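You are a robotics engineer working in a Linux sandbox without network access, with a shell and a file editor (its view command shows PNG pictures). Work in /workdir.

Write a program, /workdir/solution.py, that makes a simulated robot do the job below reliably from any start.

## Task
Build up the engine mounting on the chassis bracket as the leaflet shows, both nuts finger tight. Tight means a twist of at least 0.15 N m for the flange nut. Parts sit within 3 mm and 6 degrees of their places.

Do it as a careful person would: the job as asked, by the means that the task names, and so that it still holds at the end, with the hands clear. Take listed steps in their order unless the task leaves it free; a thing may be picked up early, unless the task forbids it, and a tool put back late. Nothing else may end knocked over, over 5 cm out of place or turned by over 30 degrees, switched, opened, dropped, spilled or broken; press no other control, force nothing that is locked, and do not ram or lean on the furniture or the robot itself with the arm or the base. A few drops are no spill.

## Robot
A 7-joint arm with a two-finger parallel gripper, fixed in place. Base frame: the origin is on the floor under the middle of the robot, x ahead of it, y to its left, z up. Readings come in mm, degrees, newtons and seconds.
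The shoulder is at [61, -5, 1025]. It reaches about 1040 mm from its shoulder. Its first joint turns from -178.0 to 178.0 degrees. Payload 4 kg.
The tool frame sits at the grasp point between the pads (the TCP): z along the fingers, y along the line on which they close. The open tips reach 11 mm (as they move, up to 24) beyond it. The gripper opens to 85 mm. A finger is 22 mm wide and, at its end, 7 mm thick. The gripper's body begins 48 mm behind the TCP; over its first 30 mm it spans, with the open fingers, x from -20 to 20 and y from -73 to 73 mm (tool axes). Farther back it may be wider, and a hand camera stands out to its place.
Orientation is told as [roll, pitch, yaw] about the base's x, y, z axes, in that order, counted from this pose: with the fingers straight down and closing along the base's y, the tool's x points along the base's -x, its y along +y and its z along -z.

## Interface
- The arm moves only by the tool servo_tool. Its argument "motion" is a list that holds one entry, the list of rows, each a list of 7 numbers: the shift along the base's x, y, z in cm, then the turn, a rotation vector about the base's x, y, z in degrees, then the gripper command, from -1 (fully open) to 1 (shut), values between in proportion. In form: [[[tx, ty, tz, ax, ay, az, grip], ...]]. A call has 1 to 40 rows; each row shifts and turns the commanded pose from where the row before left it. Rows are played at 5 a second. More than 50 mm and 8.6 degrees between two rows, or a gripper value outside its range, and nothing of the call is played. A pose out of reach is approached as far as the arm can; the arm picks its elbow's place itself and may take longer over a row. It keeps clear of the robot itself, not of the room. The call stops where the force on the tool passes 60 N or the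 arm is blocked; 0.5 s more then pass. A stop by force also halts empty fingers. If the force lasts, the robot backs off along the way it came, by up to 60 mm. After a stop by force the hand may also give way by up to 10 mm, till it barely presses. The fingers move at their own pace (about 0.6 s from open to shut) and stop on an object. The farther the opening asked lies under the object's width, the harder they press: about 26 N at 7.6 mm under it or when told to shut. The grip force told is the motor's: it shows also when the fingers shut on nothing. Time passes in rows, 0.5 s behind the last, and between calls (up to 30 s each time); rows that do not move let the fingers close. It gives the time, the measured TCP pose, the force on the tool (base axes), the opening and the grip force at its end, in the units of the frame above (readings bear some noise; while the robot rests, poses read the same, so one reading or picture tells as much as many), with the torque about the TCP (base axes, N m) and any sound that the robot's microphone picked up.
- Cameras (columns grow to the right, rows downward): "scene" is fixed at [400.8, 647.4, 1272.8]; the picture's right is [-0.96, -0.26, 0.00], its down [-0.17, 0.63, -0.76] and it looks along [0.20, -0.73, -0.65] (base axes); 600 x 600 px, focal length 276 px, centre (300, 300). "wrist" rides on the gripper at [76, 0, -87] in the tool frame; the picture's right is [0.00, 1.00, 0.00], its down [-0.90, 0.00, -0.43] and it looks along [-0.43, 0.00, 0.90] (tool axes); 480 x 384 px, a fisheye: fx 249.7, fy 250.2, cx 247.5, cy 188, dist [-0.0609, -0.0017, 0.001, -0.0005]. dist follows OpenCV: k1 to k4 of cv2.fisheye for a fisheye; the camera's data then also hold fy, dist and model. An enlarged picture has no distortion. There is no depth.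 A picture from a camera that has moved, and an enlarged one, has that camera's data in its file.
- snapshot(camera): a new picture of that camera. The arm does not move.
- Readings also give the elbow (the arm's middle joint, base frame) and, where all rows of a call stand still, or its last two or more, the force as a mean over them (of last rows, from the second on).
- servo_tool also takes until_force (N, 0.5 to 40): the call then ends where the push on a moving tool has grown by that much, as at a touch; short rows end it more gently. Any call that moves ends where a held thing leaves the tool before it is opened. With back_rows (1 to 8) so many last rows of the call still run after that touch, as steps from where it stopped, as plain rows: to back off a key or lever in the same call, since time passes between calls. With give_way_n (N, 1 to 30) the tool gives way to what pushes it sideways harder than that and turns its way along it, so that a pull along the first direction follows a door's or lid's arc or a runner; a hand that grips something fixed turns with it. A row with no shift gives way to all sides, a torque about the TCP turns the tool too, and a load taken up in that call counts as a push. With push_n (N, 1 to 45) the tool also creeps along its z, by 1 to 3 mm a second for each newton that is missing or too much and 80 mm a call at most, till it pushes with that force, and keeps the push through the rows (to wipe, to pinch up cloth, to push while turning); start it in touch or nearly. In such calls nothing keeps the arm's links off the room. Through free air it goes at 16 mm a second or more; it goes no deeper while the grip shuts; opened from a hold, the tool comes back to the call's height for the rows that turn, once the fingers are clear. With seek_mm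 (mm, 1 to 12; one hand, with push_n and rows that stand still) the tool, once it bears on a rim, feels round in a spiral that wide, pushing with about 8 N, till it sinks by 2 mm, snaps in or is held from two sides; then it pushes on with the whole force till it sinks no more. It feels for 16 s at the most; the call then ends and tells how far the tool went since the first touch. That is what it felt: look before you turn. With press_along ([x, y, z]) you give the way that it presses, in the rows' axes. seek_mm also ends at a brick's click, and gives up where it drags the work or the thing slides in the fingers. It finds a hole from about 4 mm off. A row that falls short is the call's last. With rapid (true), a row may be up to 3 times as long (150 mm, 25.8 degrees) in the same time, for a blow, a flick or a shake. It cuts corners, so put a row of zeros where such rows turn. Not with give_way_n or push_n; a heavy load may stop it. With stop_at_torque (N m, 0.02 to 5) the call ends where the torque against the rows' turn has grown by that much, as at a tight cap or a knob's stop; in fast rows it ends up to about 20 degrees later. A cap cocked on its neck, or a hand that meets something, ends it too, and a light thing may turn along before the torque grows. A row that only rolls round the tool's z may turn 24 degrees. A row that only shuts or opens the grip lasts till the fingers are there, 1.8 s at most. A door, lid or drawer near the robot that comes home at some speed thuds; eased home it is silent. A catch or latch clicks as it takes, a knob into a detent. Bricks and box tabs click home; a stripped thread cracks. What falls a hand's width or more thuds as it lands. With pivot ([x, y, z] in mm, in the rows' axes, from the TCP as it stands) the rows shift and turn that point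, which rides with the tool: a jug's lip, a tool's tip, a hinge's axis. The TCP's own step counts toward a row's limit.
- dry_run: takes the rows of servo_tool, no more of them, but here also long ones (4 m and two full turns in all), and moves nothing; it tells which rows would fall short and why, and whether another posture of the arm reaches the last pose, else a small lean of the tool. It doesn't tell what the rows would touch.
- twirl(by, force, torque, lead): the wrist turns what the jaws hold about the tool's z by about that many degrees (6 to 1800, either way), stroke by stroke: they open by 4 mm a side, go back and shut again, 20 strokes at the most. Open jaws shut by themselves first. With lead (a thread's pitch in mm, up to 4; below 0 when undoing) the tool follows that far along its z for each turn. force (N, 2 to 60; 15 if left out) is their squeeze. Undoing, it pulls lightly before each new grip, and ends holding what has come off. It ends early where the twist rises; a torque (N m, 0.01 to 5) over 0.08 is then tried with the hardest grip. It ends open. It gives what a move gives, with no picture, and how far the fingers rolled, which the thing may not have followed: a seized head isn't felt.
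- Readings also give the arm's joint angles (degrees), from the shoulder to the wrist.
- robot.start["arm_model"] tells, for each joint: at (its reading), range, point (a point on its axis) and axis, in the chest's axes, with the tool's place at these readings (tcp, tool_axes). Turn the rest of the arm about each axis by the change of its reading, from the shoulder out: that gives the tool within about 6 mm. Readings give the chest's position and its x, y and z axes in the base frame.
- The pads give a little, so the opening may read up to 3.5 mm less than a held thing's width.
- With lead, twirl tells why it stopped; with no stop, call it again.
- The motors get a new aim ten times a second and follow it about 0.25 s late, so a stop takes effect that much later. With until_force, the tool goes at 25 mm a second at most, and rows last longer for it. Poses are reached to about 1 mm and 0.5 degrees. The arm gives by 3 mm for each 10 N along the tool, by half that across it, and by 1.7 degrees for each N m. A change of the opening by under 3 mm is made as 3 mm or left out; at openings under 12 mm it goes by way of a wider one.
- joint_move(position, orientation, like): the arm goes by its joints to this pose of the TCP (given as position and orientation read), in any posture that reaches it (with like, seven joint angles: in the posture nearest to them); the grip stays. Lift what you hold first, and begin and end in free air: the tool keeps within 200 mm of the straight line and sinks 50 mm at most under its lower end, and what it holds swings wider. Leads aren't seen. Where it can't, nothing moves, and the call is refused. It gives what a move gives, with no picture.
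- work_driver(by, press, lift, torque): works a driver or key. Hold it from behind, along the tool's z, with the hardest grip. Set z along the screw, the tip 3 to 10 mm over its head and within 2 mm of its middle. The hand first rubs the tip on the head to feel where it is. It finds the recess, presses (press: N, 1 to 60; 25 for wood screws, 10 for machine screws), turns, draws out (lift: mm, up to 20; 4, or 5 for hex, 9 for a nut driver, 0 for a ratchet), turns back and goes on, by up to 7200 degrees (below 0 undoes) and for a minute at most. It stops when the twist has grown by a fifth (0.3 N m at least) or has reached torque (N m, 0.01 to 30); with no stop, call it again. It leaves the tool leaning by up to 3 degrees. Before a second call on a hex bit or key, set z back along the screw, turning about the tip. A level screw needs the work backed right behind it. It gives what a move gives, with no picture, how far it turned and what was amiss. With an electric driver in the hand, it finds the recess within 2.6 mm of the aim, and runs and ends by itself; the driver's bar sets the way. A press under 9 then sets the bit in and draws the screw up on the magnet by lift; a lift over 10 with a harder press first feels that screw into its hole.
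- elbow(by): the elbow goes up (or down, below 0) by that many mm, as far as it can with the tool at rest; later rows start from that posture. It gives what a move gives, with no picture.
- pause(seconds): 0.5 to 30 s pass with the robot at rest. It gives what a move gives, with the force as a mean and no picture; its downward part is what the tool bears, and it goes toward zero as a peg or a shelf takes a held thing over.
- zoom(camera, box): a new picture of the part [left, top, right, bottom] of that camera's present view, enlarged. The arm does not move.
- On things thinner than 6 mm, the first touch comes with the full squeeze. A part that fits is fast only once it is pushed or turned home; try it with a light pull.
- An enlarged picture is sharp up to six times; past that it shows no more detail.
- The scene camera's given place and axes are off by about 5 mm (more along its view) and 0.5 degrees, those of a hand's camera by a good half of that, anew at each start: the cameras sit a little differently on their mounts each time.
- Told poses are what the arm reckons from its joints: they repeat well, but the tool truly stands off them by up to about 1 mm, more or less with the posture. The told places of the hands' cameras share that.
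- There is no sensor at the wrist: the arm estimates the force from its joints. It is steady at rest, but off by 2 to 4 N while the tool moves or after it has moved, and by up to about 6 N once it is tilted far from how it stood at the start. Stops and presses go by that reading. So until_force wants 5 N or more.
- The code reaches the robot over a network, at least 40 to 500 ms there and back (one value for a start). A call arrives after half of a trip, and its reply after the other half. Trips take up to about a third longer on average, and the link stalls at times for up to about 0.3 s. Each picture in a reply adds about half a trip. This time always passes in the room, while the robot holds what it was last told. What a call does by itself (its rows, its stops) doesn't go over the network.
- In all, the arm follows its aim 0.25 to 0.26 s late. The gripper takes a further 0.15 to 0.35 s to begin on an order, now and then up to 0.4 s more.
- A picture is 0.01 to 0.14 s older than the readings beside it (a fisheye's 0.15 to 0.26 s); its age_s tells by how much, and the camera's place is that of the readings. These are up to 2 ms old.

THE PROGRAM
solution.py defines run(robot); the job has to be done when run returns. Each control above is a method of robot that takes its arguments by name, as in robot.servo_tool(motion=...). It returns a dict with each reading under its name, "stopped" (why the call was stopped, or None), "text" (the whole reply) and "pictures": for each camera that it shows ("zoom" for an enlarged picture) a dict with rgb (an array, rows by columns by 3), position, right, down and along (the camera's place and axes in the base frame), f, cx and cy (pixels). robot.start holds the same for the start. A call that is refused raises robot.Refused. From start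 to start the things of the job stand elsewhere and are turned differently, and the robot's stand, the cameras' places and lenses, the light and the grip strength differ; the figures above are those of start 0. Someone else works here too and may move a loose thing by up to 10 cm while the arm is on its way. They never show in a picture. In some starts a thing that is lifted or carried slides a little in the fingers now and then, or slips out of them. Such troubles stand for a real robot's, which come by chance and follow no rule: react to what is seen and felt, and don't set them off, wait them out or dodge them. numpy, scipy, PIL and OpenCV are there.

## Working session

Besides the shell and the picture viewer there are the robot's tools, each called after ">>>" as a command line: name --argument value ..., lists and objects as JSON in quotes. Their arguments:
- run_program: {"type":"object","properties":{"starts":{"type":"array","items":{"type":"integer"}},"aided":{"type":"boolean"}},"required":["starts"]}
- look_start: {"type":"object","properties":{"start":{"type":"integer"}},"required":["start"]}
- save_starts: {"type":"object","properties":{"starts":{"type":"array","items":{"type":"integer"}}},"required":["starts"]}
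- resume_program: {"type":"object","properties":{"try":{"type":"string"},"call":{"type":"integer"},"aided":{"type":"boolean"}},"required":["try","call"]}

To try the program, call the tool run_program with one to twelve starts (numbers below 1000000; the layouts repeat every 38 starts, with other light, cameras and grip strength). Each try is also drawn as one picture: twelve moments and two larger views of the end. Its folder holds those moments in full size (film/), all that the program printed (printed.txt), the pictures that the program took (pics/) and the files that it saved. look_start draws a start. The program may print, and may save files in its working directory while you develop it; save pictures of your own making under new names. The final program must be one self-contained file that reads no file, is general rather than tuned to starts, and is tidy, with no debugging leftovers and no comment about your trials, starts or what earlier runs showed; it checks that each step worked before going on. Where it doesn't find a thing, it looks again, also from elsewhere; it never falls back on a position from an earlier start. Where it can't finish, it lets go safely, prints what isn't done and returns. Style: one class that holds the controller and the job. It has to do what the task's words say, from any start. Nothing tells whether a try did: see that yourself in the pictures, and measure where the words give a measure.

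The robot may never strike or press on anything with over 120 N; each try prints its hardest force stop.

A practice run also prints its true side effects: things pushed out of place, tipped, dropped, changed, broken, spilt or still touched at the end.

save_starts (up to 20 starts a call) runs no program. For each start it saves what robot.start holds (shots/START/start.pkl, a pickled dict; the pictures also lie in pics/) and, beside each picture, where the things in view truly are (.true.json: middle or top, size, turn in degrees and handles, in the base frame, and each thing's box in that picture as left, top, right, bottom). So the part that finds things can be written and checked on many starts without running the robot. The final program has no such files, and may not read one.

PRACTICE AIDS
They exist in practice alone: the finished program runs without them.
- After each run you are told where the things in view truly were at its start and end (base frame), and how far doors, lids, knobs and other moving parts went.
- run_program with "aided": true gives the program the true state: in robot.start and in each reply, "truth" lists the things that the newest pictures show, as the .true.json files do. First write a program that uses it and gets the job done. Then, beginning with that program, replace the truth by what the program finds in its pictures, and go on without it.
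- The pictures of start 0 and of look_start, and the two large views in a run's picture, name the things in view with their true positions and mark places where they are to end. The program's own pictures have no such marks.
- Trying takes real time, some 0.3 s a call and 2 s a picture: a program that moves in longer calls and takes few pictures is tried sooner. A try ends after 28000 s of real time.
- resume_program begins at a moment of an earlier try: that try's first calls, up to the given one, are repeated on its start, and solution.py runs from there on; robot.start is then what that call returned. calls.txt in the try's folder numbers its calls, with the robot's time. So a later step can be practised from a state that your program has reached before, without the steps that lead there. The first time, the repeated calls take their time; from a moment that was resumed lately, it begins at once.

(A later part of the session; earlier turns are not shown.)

>>> run_program --starts '[30,31,32,33,34,35,36,37,134,135]'

```text
start 30: the program ran to its end; ended at 1492 s after 752 calls; force stops 0; side effects: none; picture: runs/049_start30/film.png
truly, at the start (base frame, mm): 
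truly, at the end (base frame, mm): cup washer middle [510.0, 317.0, 752.0], turned 107.0 degrees; rubber cushion middle [593.0, 234.0, 784.0], turned -128.0 degrees; cup washer middle [593.0, 235.0, 794.0], turned 179.0 degrees; cup washer middle [593.0, 235.0, 752.0], turned 9.0 degrees; rubber cushion middle [510.0, 317.0, 762.0], turned 77.0 degrees; rubber cushion middle [510.0, 317.0, 784.0], turned -33.0 degrees; cup washer middle [511.0, 317.0, 794.0], turned 158.0 degrees; engine arm middle [552.0, 276.0, 795.0], turned 135.0 degrees; flange nut middle [511.0, 317.0, 805.0], turned -115.0 degrees; flange nut middle [593.0, 235.0, 805.0], turned 22.0 degrees; chassis bracket middle [552.0, 276.0, 764.0], turned -45.0 degrees; tile chip middle [471.0, 405.0, 724.0], turned -3.0 degrees; rusty mount middle [737.0, -30.0, 789.0], turned 45.0 degrees; pebble middle [470.0, 454.0, 724.0], turned -58.0 degrees

start 31: the program ran to its end; ended at 4031 s after 1715 calls; force stops 0; side effects: uj nipple tipped; uj nipple was pushed out of place; picture: runs/049_start31/film.png
truly, at the start (base frame, mm): 
truly, at the end (base frame, mm): cup washer middle [511.0, 317.0, 752.0], turned 157.0 degrees; cup washer middle [593.0, 235.0, 794.0], turned 149.0 degrees; cup washer middle [592.0, 235.0, 752.0], turned 60.0 degrees; rubber cushion middle [510.0, 317.0, 762.0], turned -149.0 degrees; cup washer middle [511.0, 316.0, 794.0], turned 144.0 degrees; engine arm middle [552.0, 276.0, 795.0], turned -45.0 degrees; flange nut middle [510.0, 317.0, 805.0], turned -157.0 degrees; flange nut middle [592.0, 235.0, 805.0], turned -156.0 degrees; chassis bracket middle [551.0, 276.0, 764.0], turned -45.0 degrees; grease nipple middle [373.0, 303.0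, 727.0], turned -75.0 degrees; tile chip middle [471.0, 405.0, 724.0], turned -3.0 degrees; rusty mount middle [737.0, -30.0, 789.0], turned 45.0 degrees; pebble middle [470.0, 454.0, 724.0], turned -58.0 degrees

start 32: the program ran to its end; ended at 1677 s after 745 calls; force stops 0; side effects: none; picture: runs/049_start32/film.png
truly, at the start (base frame, mm): 
truly, at the end (base frame, mm): cup washer middle [511.0, 246.0, 752.0], turned -118.0 degrees; rubber cushion middle [511.0, 245.0, 762.0], turned 69.0 degrees; rubber cushion middle [593.0, 164.0, 784.0], turned -30.0 degrees; cup washer middle [593.0, 164.0, 794.0], turned -123.0 degrees; rubber cushion middle [512.0, 245.0, 784.0], turned 160.0 degrees; cup washer middle [511.0, 246.0, 794.0], turned -132.0 degrees; engine arm middle [553.0, 205.0, 795.0], turned 135.0 degrees; flange nut middle [593.0, 164.0, 805.0], turned 143.0 degrees; flange nut middle [511.0, 246.0, 805.0], turned 24.0 degrees; chassis bracket middle [552.0, 205.0, 764.0], turned -45.0 degrees; tile chip middle [471.0, 334.0, 724.0], turned -3.0 degrees; pebble middle [470.0, 383.0, 724.0], turned -58.0 degrees; rusty mount middle [737.0, -100.0, 789.0], turned 45.0 degrees; grease nipple middle [247.0, 409.0, 753.0], turned -135.0 degrees; dust cap middle [192.0, 354.0, 742.0], turned -135.0 degrees

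start 33: the program ran to its end; ended at 1833 s after 887 calls; force stops 0; side effects: none; picture: runs/049_start33/film.png
truly, at the start (base frame, mm): 
truly, at the end (base frame, mm): cup washer middle [485.0, -236.0, 752.0], turned 13.0 degrees; rubber cushion middle [485.0, -238.0, 762.0], turned -138.0 degrees; rubber cushion middle [484.0, -354.0, 784.0], turned -177.0 degrees; cup washer middle [485.0, -236.0, 794.0], turned -144.0 degrees; cup washer middle [485.0, -353.0, 752.0], turned -31.0 degrees; rubber cushion middle [486.0, -237.0, 784.0], turned -42.0 degrees; cup washer middle [484.0, -353.0, 794.0], turned -87.0 degrees; engine arm middle [485.0, -295.0, 795.0], turned -90.0 degrees; flange nut middle [485.0, -237.0, 805.0], turned 158.0 degrees; flange nut middle [484.0, -353.0, 805.0], turned -143.0 degrees; chassis bracket middle [485.0, -295.0, 764.0], turned -90.0 degrees; tile chip middle [520.0, -147.0, 724.0], turned -48.0 degrees; pebble middle [553.0, -111.0, 724.0], turned -103.0 degrees; rusty mount middle [400.0, -642.0, 789.0], turned 0.0 degrees; grease nipple middle [414.0, 65.0, 753.0], turned -180.0 degrees

start 34: the program ran to its end; ended at 1480 s after 726 calls; force stops 0; side effects: none; picture: runs/049_start34/film.png
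truly, at the start (base frame, mm): 
truly, at the end (base frame, mm): cup washer middle [246.0, -439.0, 752.0], turned -31.0 degrees; rubber cushion middle [245.0, -440.0, 762.0], turned -96.0 degrees; cup washer middle [164.0, -522.0, 794.0], turned 138.0 degrees; cup washer middle [163.0, -522.0, 752.0], turned -6.0 degrees; cup washer middle [246.0, -440.0, 794.0], turned -177.0 degrees; engine arm middle [205.0, -481.0, 795.0], turned -135.0 degrees; flange nut middle [164.0, -522.0, 805.0], turned -170.0 degrees; flange nut middle [246.0, -440.0, 805.0], turned 171.0 degrees; chassis bracket middle [205.0, -481.0, 764.0], turned -135.0 degrees; tile chip middle [334.0, -401.0, 724.0], turned -93.0 degrees; pebble middle [383.0, -399.0, 724.0], turned -148.0 degrees; rusty mount middle [-100.0, -666.0, 789.0], turned -45.0 degrees; grease nipple middle [409.0, -176.0, 753.0], turned 135.0 degrees; dust cap middle [354.0, -121.0, 742.0], turned 135.0 degrees

start 35: the program ran to its end; ended at 1532 s after 750 calls; force stops 0; side effects: none; picture: runs/049_start35/film.png
truly, at the start (base frame, mm): 
truly, at the end (base frame, mm): cup washer middle [581.0, 317.0, 794.0], turned 154.0 degrees; cup washer middle [581.0, 317.0, 752.0], turned -30.0 degrees; rubber cushion middle [581.0, 318.0, 762.0], turned -136.0 degrees; cup washer middle [664.0, 235.0, 794.0], turned -128.0 degrees; engine arm middle [622.0, 276.0, 795.0], turned -45.0 degrees; flange nut middle [663.0, 235.0, 805.0], turned -137.0 degrees; flange nut middle [581.0, 317.0, 805.0], turned 86.0 degrees; chassis bracket middle [622.0, 276.0, 764.0], turned -45.0 degrees; tile chip middle [542.0, 405.0, 724.0], turned -3.0 degrees; rusty mount middle [808.0,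 -30.0, 789.0], turned 45.0 degrees; pebble middle [540.0, 454.0, 724.0], turned -58.0 degrees

start 36: the program ran to its end; ended at 1446 s after 750 calls; force stops 0; side effects: none; picture: runs/049_start36/film.png
truly, at the start (base frame, mm): 
truly, at the end (base frame, mm): cup washer middle [664.0, 164.0, 752.0], turned 98.0 degrees; rubber cushion middle [582.0, 246.0, 762.0], turned 17.0 degrees; rubber cushion middle [581.0, 245.0, 784.0], turned -53.0 degrees; cup washer middle [663.0, 164.0, 794.0], turned 152.0 degrees; cup washer middle [581.0, 246.0, 752.0], turned -57.0 degrees; cup washer middle [580.0, 246.0, 794.0], turned -59.0 degrees; engine arm middle [623.0, 205.0, 795.0], turned -45.0 degrees; flange nut middle [581.0, 246.0, 805.0], turned -22.0 degrees; flange nut middle [663.0, 164.0, 805.0], turned -37.0 degrees; chassis bracket middle [622.0, 205.0, 764.0], turned -45.0 degrees; tile chip middle [542.0, 334.0, 724.0], turned -3.0 degrees; pebble middle [540.0, 383.0, 724.0], turned -58.0 degrees; rusty mount middle [808.0, -100.0, 789.0], turned 45.0 degrees; grease nipple middle [317.0, 409.0, 753.0], turned -135.0 degrees; dust cap middle [262.0, 354.0, 742.0], turned -135.0 degrees

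start 37: the program ran to its end; ended at 1664 s after 802 calls; force stops 0; side effects: none; picture: runs/049_start37/film.png
truly, at the start (base frame, mm): 
truly, at the end (base frame, mm): cup washer middle [476.0, 281.0, 752.0], turned -107.0 degrees; rubber cushion middle [476.0, 281.0, 762.0], turned 18.0 degrees; cup washer middle [476.0, 281.0, 794.0], turned -172.0 degrees; cup washer middle [557.0, 200.0, 794.0], turned 179.0 degrees; engine arm middle [516.0, 240.0, 795.0], turned -45.0 degrees; flange nut middle [557.0, 200.0, 805.0], turned -35.0 degrees; flange nut middle [475.0, 282.0, 805.0], turned -96.0 degrees; chassis bracket middle [516.0, 241.0, 764.0], turned -45.0 degrees; tile chip middle [436.0, 370.0, 724.0], turned -3.0 degrees; rusty mount middle [701.0, -65.0, 789.0], turned 45.0 degrees; pebble middle [434.0, 419.0, 724.0], turned -58.0 degrees

start 134: the program ran to its end; ended at 1326 s after 732 calls; force stops 0; side effects: none; picture: runs/049_start134/film.png
truly, at the start (base frame, mm): 
truly, at the end (base frame, mm): cup washer middle [510.0, 317.0, 752.0], turned 152.0 degrees; cup washer middle [593.0, 235.0, 794.0], turned -100.0 degrees; rubber cushion middle [511.0, 317.0, 762.0], turned 146.0 degrees; cup washer middle [511.0, 317.0, 794.0], turned -91.0 degrees; engine arm middle [552.0, 276.0, 795.0], turned -45.0 degrees; flange nut middle [511.0, 317.0, 805.0], turned 160.0 degrees; flange nut middle [593.0, 235.0, 805.0], turned 141.0 degrees; chassis bracket middle [552.0, 276.0, 764.0], turned -45.0 degrees; tile chip middle [471.0, 405.0, 724.0], turned -3.0 degrees; rusty mount middle [737.0, -30.0, 789.0], turned 45.0 degrees; pebble middle [470.0, 454.0, 724.0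], turned -58.0 degrees

start 135: the program ran to its end; ended at 1825 s after 772 calls; force stops 0; side effects: none; picture: runs/049_start135/film.png
truly, at the start (base frame, mm): 
truly, at the end (base frame, mm): cup washer middle [485.0, -203.0, 752.0], turned -66.0 degrees; rubber cushion middle [486.0, -87.0, 762.0], turned -44.0 degrees; rubber cushion middle [485.0, -203.0, 784.0], turned 166.0 degrees; cup washer middle [485.0, -204.0, 794.0], turned 162.0 degrees; cup washer middle [485.0, -87.0, 752.0], turned 136.0 degrees; rubber cushion middle [485.0, -204.0, 762.0], turned 6.0 degrees; rubber cushion middle [485.0, -88.0, 784.0], turned 125.0 degrees; cup washer middle [485.0, -87.0, 794.0], turned 85.0 degrees; engine arm middle [486.0, -145.0, 795.0], turned -90.0 degrees; flange nut middle [484.0, -204.0, 805.0], turned 120.0 degrees; flange nut middle [485.0, -88.0, 805.0], turned -80.0 degrees; chassis bracket middle [485.0, -146.0, 764.0], turned -90.0 degrees; tile chip middle [520.0, 3.0, 724.0], turned -48.0 degrees; rusty mount middle [400.0, -492.0, 789.0], turned 0.0 degrees; pebble middle [553.0, 39.0, 724.0], turned -103.0 degrees; grease nipple middle [414.0, 215.0, 753.0], turned 180.0 degrees
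```

```bash
cd /workdir/runs; cat 049_start*/printed.txt | head; for d in 049_start*; do echo $d $(stat -c %y $d/calls.txt | cut -c12-19) $(ls $d/pics | wc -l); done; head -5 049_start31/calls.txt; ls 049_start31/pics | tail -5; cat 049_start31/pics/$(ls 049_start31/pics | grep json | tail -1) | head -30; uptime
```

```text
049_start134 00:00:00 572
049_start135 00:00:00 566
049_start30 00:00:00 578
049_start31 00:00:00 1532
049_start32 00:00:00 562
049_start33 00:00:00 690
049_start34 00:00:00 574
049_start35 00:00:00 600
049_start36 00:00:00 578
049_start37 00:00:00 596
1 1.3 s servo_tool
2 2.6 s servo_tool
3 8.0 s servo_tool
4 8.2 s zoom
5 8.6 s zoom
992_zoom.png
995_zoom.json
995_zoom.png
997_zoom.json
997_zoom.png
{"position": [435.7, 193.1, 977.0], "right": [0.7037, -0.7105, -0.0014], "down": [-0.7001, -0.6936, 0.1697], "along": [-0.1216, -0.1184, -0.9855], "f": 1019.6, "cx": 746.3, "cy": 545.9, "age_s": 0.224} 21:50:52 up 19:30,  0 users,  load average: 0.03, 0.02, 0.04
```

View /workdir/runs/049_start31/film.png

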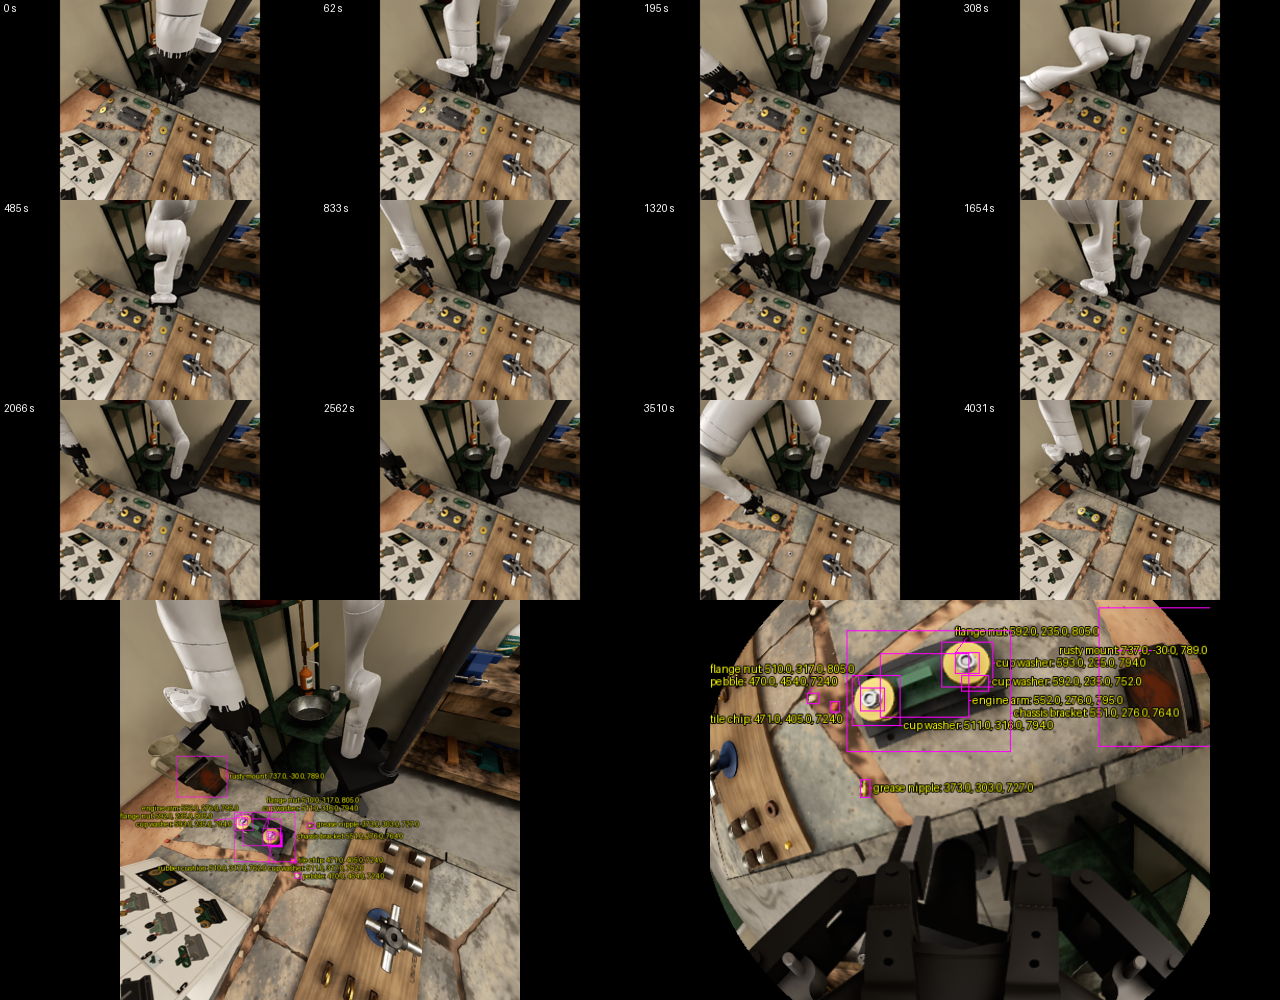

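```bash
cd /workdir; ls; ls dev; cmp solution.py dev/core_048.py && cmp solution.py src/core.py && echo same; ls runs | tail -15; ls runs/049_start31; ls runs/049_start31/pics | wc -l
```

```text
dev
exp
pics
runs
shots
solution.py
src
start0
V0.pkl
allexams.py
an.py
ba.py
ba0.npy
ba2.py
ba3.py
base.py
cal.pkl
cal.py
cmpexams.py
core_020.py
core_024.py
core_029.py
core_032.py
core_036.py
core_042.py
core_046.py
core_048.py
core_v1.py
cover.py
cover2.py
cross.py
dark.py
dark2.py
det.py
det2.py
det3.py
det4.py
diffs.py
ed.py
exams.pkl
exams.py
fits.py
foot3.py
foot4.py
foot5.py
foot6.py
geo.py
h.py
h2.py
leaf.py
masked.py
mem.py
mk.sh
multi.py
multi2.py
multi3.py
off.py
one.py
one2.py
one3.py
one4.py
ortho.py
p.sh
prof.py
refine.py
refit.py
rel.py
rel2.py
res.py
sanity.py
scans.py
show.py
sol_019.py
squ.py
starts.py
tight.py
tight4.py
weak.py
weak2.py
when.py
same
048_start25
048_start26
048_start27
048_start28
048_start29
049_start134
049_start135
049_start30
049_start31
049_start32
049_start33
049_start34
049_start35
049_start36
049_start37
calls.txt
film
film.png
pics
printed.txt
solution.py
1532
```

```bash
cd /workdir; sed -n 1,480p solution.py
```

```text
"""Builds the engine mounting on the chassis bracket in the leaflet's order and runs both nuts down finger tight.

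Lengths are in mm and angles in degrees. Things are found by fitting edge models of them to enlarged pictures of the
wrist camera. A height map, made from pairs of those pictures, keeps the hand clear of whatever else is on the bench.
"""
from contextlib import suppress
from dataclasses import dataclass
from functools import lru_cache
from itertools import combinations, product

import cv2
import numpy as np
from scipy.optimize import least_squares
from scipy.spatial.transform import Rotation

UP = np.array([0.0, 0.0, 1.0])
EYE = np.eye(3)

# Three windows (left, right, top, bottom, as tangents) that cover the wrist camera's view above the fingers.
TILES = [(-0.53, 0.53, -0.92, 0.14), (-1.51, -0.45, -0.92, 0.14), (0.45, 1.51, -0.92, 0.14)]

# Half sections (radius, height) of the round parts. "Up" and "down" tell where a cup's rim or a rubber's collar points.
CUP = [(7.3, 0), (26, 0), (28, 8), (26, 8), (24.7, 3), (7.3, 3), (6.5, 2.2), (6.5, 0.8)]
RUBBER = [(10.5, 0), (22, 0), (24, 3.3), (24, 15), (22, 18), (14.6, 18), (14.6, 20.3), (13.5, 21.7), (10.5, 21.7),
          (9.5, 20.6), (9.5, 1.2)]
PROFILES = {
    "cup up": CUP,
    "cup down": [(r, 8 - z) for r, z in CUP[::-1]],
    "rubber up": RUBBER,
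    "rubber down": [(r, 21.7 - z) for r, z in RUBBER[::-1]],
    "sleeve": [(7.1, 0), (8.3, 0), (9, 0.7), (9, 43.3), (8.3, 44), (7.1, 44), (6.4, 43.3), (6.4, 0.7)],
    "nut": [(6.3, 0), (12.5, 0), (12.5, 1.3), (11, 3), (9.6, 3), (9.6, 13), (9.05, 14), (6.3, 14), (5.4, 12.8),
            (5.4, 1.2)],
    "stud": [(0, 0), (6, 0), (6, 58.1), (4.4, 60.3), (0, 60.3)],
}

# The engine arm's foot: radii of its holes and ends, thickness of its plate, and a top corner of its lug.
FOOT_HOLE, FOOT_END, FOOT_PLATE, LUG = 15.6, 25.0, 8.0, np.array([19.0, 6.0, 52.0])

# How it may come to lie (pitch, roll, heights of its base): upright, toppled, leaning on something or hung on a stud.
FOOT_LIES = [(0, 0, (0, 28, 48)), (0, 113, (25,)), (0, 24, (20, 40))] + [(24, roll, (20, 40)) for roll in (-24, 0, 24)]

# The studs' spacing and thread, and heights over the bench. A loose nut rests on a stud at STUD_END.
SPAN, PITCH = 116.0, 1.75
FLANGE, DECK, SLEEVE_TOP, STUD_END, STUD_TOP = 6.0, 28.0, 75.0, 86.8, 88.3


@dataclass
class Kind:
    """How one kind of part is recognised, gripped and seated."""
    radius: float
    height: float
    width: float         # between the pads
    tips: float          # height of the fingertips over the part's base
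    seat: float          # height of its base over the bench when built in
    rings: tuple         # circles (radius, height) that show from above
    least: float         # least rank of a fit that counts as a sure find
    favour: float = 1.0  # factor on the score that sets it ahead of kinds that look like it


# In the leaflet's order.
KINDS = {
    "cup up": Kind(28, 8, 56, 2.2, 28, ((27, 8), (7, 3)), 0.75, 1.08),
    "sleeve": Kind(9, 44, 18, 24, 31, ((9, 44), (6.5, 44)), 0.5),
    "rubber up": Kind(24, 22, 48, 8, 31, ((14, 21), (10, 21)), 0.72, 1.27),
    "foot": Kind(25, 52, 12, 28, 49, ((15.6, 8),), 0.72, 1.3),
    "rubber down": Kind(24, 22, 48, 9, 53, ((23, 21), (10, 21)), 0.65),
    "cup down": Kind(28, 8, 55, 1.8, 70, ((26, 8), (7, 8)), 0.75),
    "nut": Kind(12.5, 14, 21, 7, 78, ((6, 14), (9.3, 14)), 0.5),
}


@dataclass(eq=False)
class Part:
    """A part's pose: the middle of its base, its axes as columns, and how well that pose fitted the pictures."""
    kind: str
    place: np.ndarray
    axes: np.ndarray
    score: float = 0.0

    @property
    def centre(self):
        return self.place + KINDS[self.kind].height / 2 * self.axes[:, 2]

    @property
    def tilt(self):
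        return float(np.degrees(np.arccos(np.clip(self.axes[2, 2], -1, 1))))

    @property
    def rank(self):
        return self.score * KINDS[self.kind].favour

    def covers(self, point):
        """Whether the point lies within the upright part, as seen from above."""
        along = np.clip((point - self.place) @ self.axes[:, 0], -SPAN / 2, SPAN / 2) * (self.kind == "foot")
        return apart(self.place + along * self.axes[:, 0], point) < KINDS[self.kind].radius

    def upended(self):
        return Part(self.kind, 2 * self.centre - self.place, self.axes @ np.diag([1.0, -1.0, -1.0]), self.score)


class Stuck(Exception):
    """The job cannot go on."""


class Dropped(Exception):
    """The held part has left the fingers."""


def spin(axis, degrees):
    """The rotation matrix for a turn about an axis."""
    return Rotation.from_rotvec(np.asarray(axis, float) * degrees, degrees=True).as_matrix()


def wrap(degrees):
    return (degrees + 180.0) % 360.0 - 180.0


def flat(degrees):
    """The level unit vector with this bearing."""
    return np.array([np.cos(np.radians(degrees)), np.sin(np.radians(degrees)), 0.0])


def bearing(v):
    return float(np.degrees(np.arctan2(v[1], v[0])))


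def apart(a, b):
    """The distance of two points as seen from above."""
    return float(np.hypot(a[0] - b[0], a[1] - b[1]))


def fingertip(width):
    """How far the fingertips reach beyond the TCP at this opening."""
    return np.sqrt(57.15 ** 2 - (width / 2 - 5.34) ** 2) - 32.42


class Fitter:
    """Controls the arm and does the job."""

    def __init__(self, robot):
        self.robot = robot
        self.reading = robot.start
        self.aim, self.aim_axes, self.opening = self.position, self.axes, 85.0

        model = robot.start["arm_model"]
        shoulder, elbow, wrist = (np.array(model["point"][i], float) for i in (1, 3, 5))
        self.shoulder = shoulder + robot.start["chest position"]
        self.arm_length = np.linalg.norm(elbow - shoulder) + np.linalg.norm(wrist - elbow) - 25.0
        self.hand_length = np.linalg.norm(model["tcp"] - wrist)

        self.lens = robot.start["pictures"]["wrist"]
        self.mount = self.axes.T @ (self.lens["position"] - self.position)
        self.mount_axes = np.array([self.lens[k] for k in ("right", "down", "along")]) @ self.axes
        self.mount_error = np.zeros(6)

        self.level = 0.0                                # height of the bench
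        self.middle = self.position                     # of the bracket
        self.inward = self.sideways = None              # across and along the bracket
        self.relief = np.zeros((901, 901), np.float32)  # heights over the bench, in cells of 2 mm round the bracket
        self.parts, self.studs, self.built = [], [], []
        self.candidates = []                            # all fits of the present search
        self.views = []                                 # pictures of the bench to compare with when a part is lost
        self.hints = []                                 # where a lost part was last
        self.spots = []                                 # places on the bench that parts have left free
        self.misses, self.tried = [], []                # places where a pick failed, and grasps used so far
        self.held = None                                # the part in the fingers, in the tool frame
        self.gauge = 0.0                                # its width between the pads
        self.origin = None                              # the pose in which it can be set down

    # ---- arm

    @property
    def position(self):
        return np.array(self.reading["position"], float)

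    @property
    def axes(self):
        turn = Rotation.from_euler("xyz", self.reading["orientation"], degrees=True)
        return turn.as_matrix() @ np.diag([-1.0, 1.0, -1.0])

    @property
    def width(self):
        return self.reading["gripper_width"]

    @property
    def flipped(self):
        return abs(self.reading["joint angles"][4]) > 90

    @staticmethod
    def hand_axes(heading, lean=0.0):
        """Tool axes with the camera facing the heading and the fingers leaning that way."""
        return spin(UP, heading) @ spin([0, 1, 0], -lean) @ np.diag([1.0, -1.0, -1.0])

    @staticmethod
    def heading(axes):
        return bearing(axes[:, 1]) + 90.0

    def azimuth(self, point):
        return bearing(point[:2] - self.shoulder[:2])

    def reachable(self, point, axes):
        span = np.linalg.norm(point - self.hand_length * axes[..., 2] - self.shoulder, axis=-1)
        return (span > 290.0) & (span < self.arm_length)

    def ceiling(self, point, axes):
        """The greatest height that the hand reaches over this point."""
        wrist = point - self.hand_length * axes[..., 2] - self.shoulder
        spare = self.arm_length ** 2 - (wrist[..., :2] ** 2).sum(-1)
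        return point[..., 2] - wrist[..., 2] + np.sqrt(np.maximum(spare, 0))

    def path(self, point, axes, pace, unwind=False):
        """Poses from the present aim to a new one. With unwind, the last joint turns the way that it has room for."""
        swing = 0.0
        if unwind:
            joint, flip = self.reading["joint angles"][6], 180 * self.flipped
            twist = joint + wrap(self.heading(self.aim_axes) - self.azimuth(self.aim) + flip - joint)
            swing = (wrap(self.heading(axes) - self.azimuth(point) + flip) - twist
                     + wrap(self.azimuth(point) - self.azimuth(self.aim)))
        rest = Rotation.from_matrix(axes @ spin(UP, swing) @ self.aim_axes.T).as_rotvec(degrees=True)
        steps = max(np.linalg.norm(point - self.aim) / pace, (abs(swing) + np.linalg.norm(rest)) / 7.5)
        shares = np.linspace(0, 1, int(np.ceil(steps + 1e-6)) + 1)[1:]
        return [(self.aim + s * (point - self.aim), spin(rest, s) @ self.aim_axes @ spin(UP, -s * swing))
                for s in shares]

    def play(self, poses, rest, **options):
        """Moves through the poses and rests for some rows. Tells whether the hand arrived."""
        poses, arrived = poses + poses[-1:] * rest, True
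        while poses and arrived:
            rows = []
            for there, turned in poses[:40]:
                turn = Rotation.from_matrix(turned @ self.aim_axes.T).as_rotvec(degrees=True)
                rows.append([float(v) for v in (*(there - self.aim) / 10, *turn, 1 - self.opening / 42.5)])
                self.aim, self.aim_axes = there, turned
            poses, self.reading = poses[40:], self.robot.servo_tool(motion=[rows], **options)
            if self.reading["stopped"] or np.linalg.norm(self.position - self.aim) > 8:
                self.aim, self.aim_axes, arrived = self.position, self.axes, False
        if self.held and not self.holding:
            raise Dropped
        return arrived

    def move(self, point, axes=None, pace=30.0, rest=3, **options):
        return self.play(self.path(point, self.aim_axes if axes is None else axes, pace), rest, **options)

    def settle(self, point, axes=None):
        """Moves to a pose and takes out what the reading still shows as missing."""
        self.move(point, axes, pace=12)
        for _ in range(3):
            miss = point - self.position
            if not 0.35 < np.linalg.norm(miss[:2]) < 3:
                break
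            self.move(self.aim + 0.8 * miss)

    def raise_elbow(self, slack=90.0):
        """Brings the elbow back over the line to the wrist if it has swung aside by more than the slack."""
        across = flat(self.azimuth(self.position - self.hand_length * self.axes[:, 2]) + 90)
        if abs((self.reading["elbow"] - self.shoulder) @ across) > slack:
            self.reading = self.robot.elbow(by=250)

    def face_front(self):
        """Swings the whole arm towards the front, where the stand's mast leaves the elbow room to rise."""
        turn = np.clip(self.azimuth(self.aim), -50, 50) - self.azimuth(self.aim)
        swings = [spin(UP, angle) for angle in np.linspace(0, turn, int(abs(turn) / 3) + 2)[1:]]
        self.play([(self.shoulder + swing @ (self.aim - self.shoulder), swing @ self.aim_axes) for swing in swings], 1)

    def unflip_wrist(self):
        """Brings the wrist back to its usual side after a strong lean has turned it over."""
        if not self.flipped:
            return
        heading = self.azimuth(self.middle)
        point = np.r_[(self.shoulder + 490 * flat(heading))[:2], self.level + 270]
        self.travel(point, self.hand_axes(heading, 35) @ spin(UP, 90))
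        with suppress(self.robot.Refused):
            self.reading = self.robot.joint_move(position=self.reading["position"],
                                                 orientation=self.reading["orientation"],
                                                 like=[heading, 15, 0, 115, 0, 15, -90])
        self.aim, self.aim_axes = self.position, self.axes
        self.move(point, self.hand_axes(heading) @ spin(UP, 90))

    def jaws(self, opening):
        self.opening = float(np.clip(opening, 0, 85))
        self.move(self.aim, rest=3)

    def route(self, point, axes, pace):
        """The cheapest way over the relief. A held part goes low and over bare bench where it can."""
        poses = [(self.aim, self.aim_axes)] + self.path(np.r_[point[:2], self.aim[2]], axes, pace, unwind=True)
        line, turns = (np.array(entries) for entries in zip(*poses))
        body, bows = self.hand_points(self.width), np.zeros(1)
        if self.held:
            body, bows = np.r_[body, self.outline(self.held)], np.linspace(-0.4, 0.4, 9)
        aside = np.sin(np.linspace(0, np.pi, len(line)))[:, None] * np.cross(UP, line[-1] - line[0])
        routes = line + bows[:, None, None] * aside
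        routes[..., 2] += self.headroom(routes[:, :, None] + body @ turns.transpose(0, 2, 1))
        costs = 1 + (routes[..., 2] - self.level) / 100 + 20 * ~self.reachable(routes, turns)
        if self.held:
            costs += 5 * (self.relief_at(routes + turns @ self.held.centre, KINDS[self.held.kind].radius + 8) > 5.5)
        strides = np.linalg.norm(np.diff(routes[..., :2], axis=1), axis=2)
        return routes[np.argmin((strides * costs[:, 1:]).sum(1))], turns

    def travel(self, point, axes):
        """Rises, crosses over whatever is in between and comes down to the pose. Tells whether it arrived."""
        pace = 14 if self.held else 40
        for attempt in range(3):
            if attempt:
                self.raise_elbow(10)
            route, turns = self.route(point, axes, pace)
            route[[0, -1], 2] = np.maximum(route[[0, -1], 2], (self.aim[2], point[2]))
            if not self.held:
                route[:, 2] = np.maximum(route[:, 2], np.minimum(route[:, 2].max(), self.ceiling(route, turns)))
            steps = np.arange(len(route))
            route[:, 2] = (route[:, 2] - 25 * abs(steps - steps[:, None])).max(1)
            if route[0, 2] > self.aim[2] + 3:
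                self.move(route[0], pace=pace, rest=1)
            if self.aim[2] < route[0, 2] - 10:
                continue
            across = list(zip(route, turns))[1:]
            if route[-1, 2] < point[2] + 1:
                if self.play(across, 3):
                    return True
            elif self.play(across, 1) and self.move(point, pace=min(pace, 25)):
                return True
        return False

    # ---- camera

    def zoom(self, window):
        """An enlarged wrist picture of a window, with its camera and the pose of the hand."""
        x0, x1, y0, y1 = window
        run = np.linspace(0, 1, 9)
        xs, ys = x0 + (x1 - x0) * run, y0 + (y1 - y0) * run
        lens = self.lens
        matrix = np.array([[lens["f"], 0, lens["cx"]], [0, lens.get("fy", lens["f"]), lens["cy"]], [0, 0, 1]])

        def pixels(x, y):
            points = np.stack(np.broadcast_arrays(x, y), -1)[None].astype(float)
            return cv2.fisheye.distortPoints(points, matrix, np.array(lens["dist"], float))[0]

        height, width = lens["rgb"].shape[:2]
        box = [pixels(x0, ys)[:, 0].max(), pixels(xs, y0)[:, 1].max(),
               pixels(x1, ys)[:, 0].min(), pixels(xs, y1)[:, 1].min()]
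        box = np.clip(np.round(box), 0, [width, height] * 2).astype(int).tolist()
        shot = self.robot.zoom(camera="wrist", box=box)["pictures"]["zoom"]
        told = Rotation.from_matrix(np.array([shot[k] for k in ("right", "down", "along")]).T).as_matrix()
        picture = dict(rgb=shot["rgb"], told=(np.array(shot["position"], float), told),
                       K=np.array([[shot["f"], 0, shot["cx"] - 0.5], [0, shot["f"], shot["cy"] - 0.5], [0, 0, 1]]),
                       hand=(self.position, self.axes, self.width))
        return self.place_camera(picture)

    def place_camera(self, picture):
        """Corrects the told camera pose by the error of the mount."""
        place, axes = picture["told"]
        picture["eye"] = place + axes @ self.mount_error[:3]
        picture["axes"] = axes @ spin(self.mount_error[3:], 1.0)
        return picture

    def close_up(self, point, radius):
        x, y, depth = self.mount_axes @ ((point - self.position) @ self.axes - self.mount)
        half = max(radius / depth * np.hypot(1, np.hypot(x, y) / depth), 0.17)
        x, y = np.clip(x / depth, half - 1.3, 1.3 - half), np.clip(y / depth, half - 0.92, 0.95 - half)
        return self.zoom((x - half, x + half, y - half, y + half))

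    def sweep(self, eye, heading, lean):
        """Puts the camera at a place and takes the whole view in tiles."""
        axes = self.hand_axes(heading, lean)
        self.travel(eye - axes @ self.mount, axes)
        return [self.zoom(window) for window in TILES]

    def stereo(self, spot, height, slant=0.0):
        """Two sweeps side by side that look down on a spot, at a slant if the arm cannot get over it."""
        for slant in np.arange(slant, 41, 4.0):
            heading = self.azimuth(spot)
            eye = spot + height * (UP - np.tan(np.radians(slant)) * flat(heading))
            axes = self.hand_axes(heading, slant + 8)
            if self.reachable(eye - axes @ self.mount, axes) or apart(eye, self.shoulder) < 500:
                break
        return [self.sweep(eye + side * 22 * flat(heading + 90), heading, slant + 8) for side in (1, -1)]

    # ---- edges

    @staticmethod
    def grid(middle, half, scale, angle=0.0):
        """A level grid: its map from cells to the base frame, its cells per mm and its size."""
        half = np.broadcast_to(half, 2)
        steps = spin(UP, angle)[:2, :2]
        return np.c_[steps / scale, middle[:2] - steps @ half], scale, tuple(int(2 * h * scale) + 1 for h in half)

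    @staticmethod
    def rectify(picture, image, level, grid):
        """The image as it lies on a level plane, and the cells that it covers."""
        plane = np.r_[grid[0], [[0, 0, level]]]
        plane[:, 2] -= picture["eye"]
        warp, size = picture["K"] @ picture["axes"].T @ plane, grid[2]
        inside = np.zeros(image.shape[:2], np.uint8)
        inside[3:-3, 3:-3] = 1
        seen = cv2.warpPerspective(inside, warp, size, flags=cv2.WARP_INVERSE_MAP | cv2.INTER_NEAREST)
        seen &= warp[2, 0] * np.arange(size[0]) + warp[2, 1] * np.arange(size[1])[:, None] + warp[2, 2] > 0
        return cv2.warpPerspective(image, warp, size, flags=cv2.WARP_INVERSE_MAP | cv2.INTER_LINEAR,
                                   borderMode=cv2.BORDER_REPLICATE), seen

    @staticmethod
    def shades(picture, black=15.0, blur=0.0):
        """The picture's log brightness. Contrast fades out under the black level."""
        return cv2.GaussianBlur(np.log(picture["rgb"].astype(np.float32) + black), (0, 0), np.hypot(0.7, blur))

    def clean_shades(self, picture, detail):
        """Shades that reach into the shadows and are smoothed more there. The detail is in pixels per mm."""
        fine, coarse = (self.shades(picture, 4.0, share * detail) for share in (0.12, 0.5))
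        return fine + np.clip(3.7 - coarse, 0, 1) * (coarse - fine)

    @staticmethod
    def edges(image, floor, power=1.0):
        """Edge directions as doubled-angle vectors, of about length one wherever the contrast exceeds the floor."""
        gx, gy = (cv2.Scharr(image, cv2.CV_32F, i, 1 - i, scale=1 / 32) for i in (1, 0))
        xx, yy, xy = (cv2.transform(term, np.full((1, 3), 1 / 3)) for term in (gx * gx, gy * gy, gx * gy))
        return np.dstack([xx - yy, 2 * xy]) / ((xx + yy + floor ** 2) ** power)[..., None]

    def picture_edges(self, picture, spot, blur, power=1.0):
        """The picture's edges, blurred by so many mm at the distance of the spot."""
        detail = picture["K"][0, 0] / np.linalg.norm(spot - picture["eye"])
        field = self.edges(self.clean_shades(picture, detail), 0.028 / np.sqrt(detail), power)
        return cv2.GaussianBlur(field, (0, 0), blur * detail)

    def edge_field(self, pictures, level, grid):
        """The mean edges of several pictures on a level plane, where only edges of that height coincide."""
        total = np.zeros(grid[2][::-1] + (2,), np.float32)
        count = np.zeros(grid[2][::-1], np.float32)
        for picture in pictures:
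            image, seen = self.rectify(picture, self.shades(picture, 4.0), level, grid)
            x, y, w, h = cv2.boundingRect(seen)
            if min(w, h) >= 3:
                part = np.s_[y:y + h, x:x + w]
                total[part] += self.edges(image[part], 0.04) * seen[part][..., None]
                count[part] += seen[part]
        return total / np.maximum(count, 2)[..., None]

    @staticmethod
    def correlate(field, weights, normals):
        weights = weights / weights.sum()
        return sum(cv2.filter2D(field[..., i], -1, (weights * part(2 * normals)).astype(np.float32),
                                borderType=cv2.BORDER_CONSTANT) for i, part in enumerate((np.cos, np.sin)))

    def ring_score(self, field, radius):
        n = int(radius) + 2
        y, x = np.mgrid[-n:n + 1, -n:n + 1]
        return self.correlate(field, np.maximum(0, 1 - abs(np.hypot(x, y) - radius)), np.arctan2(y, x))

    def box_score(self, field, half, angle, scale, end_weight):
        n = int(np.hypot(*half) * scale) + 2
        y, x = np.mgrid[-n:n + 1, -n:n + 1]
        c, s, _ = flat(angle)
        along, across = abs(c * x + s * y) - half[0] * scale, abs(c * y - s * x) - half[1] * scale
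        ends = along > across
        weights = np.maximum(0, 1 - abs(np.maximum(along, across))) * np.where(ends, end_weight, 1)
        return self.correlate(field, weights, np.radians(angle + np.where(ends, 0, 90)))

    @staticmethod
    def peaks(score, grid, least, gap, most):
        score, found = score.copy(), []
        while len(found) < most:
            _, best, _, cell = cv2.minMaxLoc(score)
            if best < least:
                break
            found.append((best, grid[0] @ np.r_[cell, 1]))
            cv2.circle(score, cell, int(gap * grid[1]), -1.0, -1)
        return found

    # ---- calibration

    @staticmethod
    def matched_rays(pictures):
        """Camera places, camera axes and rays of the features that show in two pictures."""
        owners, rays, looks = [], [], []
        for number, picture in enumerate(pictures):
            grey = cv2.cvtColor(picture["rgb"], cv2.COLOR_RGB2GRAY)
            keys, found = cv2.SIFT_create(900, contrastThreshold=0.01).detectAndCompute(grey, None)
            if keys:
                pixels = np.array([(key.pt[0] - 0.25, key.pt[1] - 0.25, 1.0) for key in keys])
                owners += [number] * len(keys)
                rays.append(pixels @ np.linalg.inv(picture["K"]).T)
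                looks.append(found)
```

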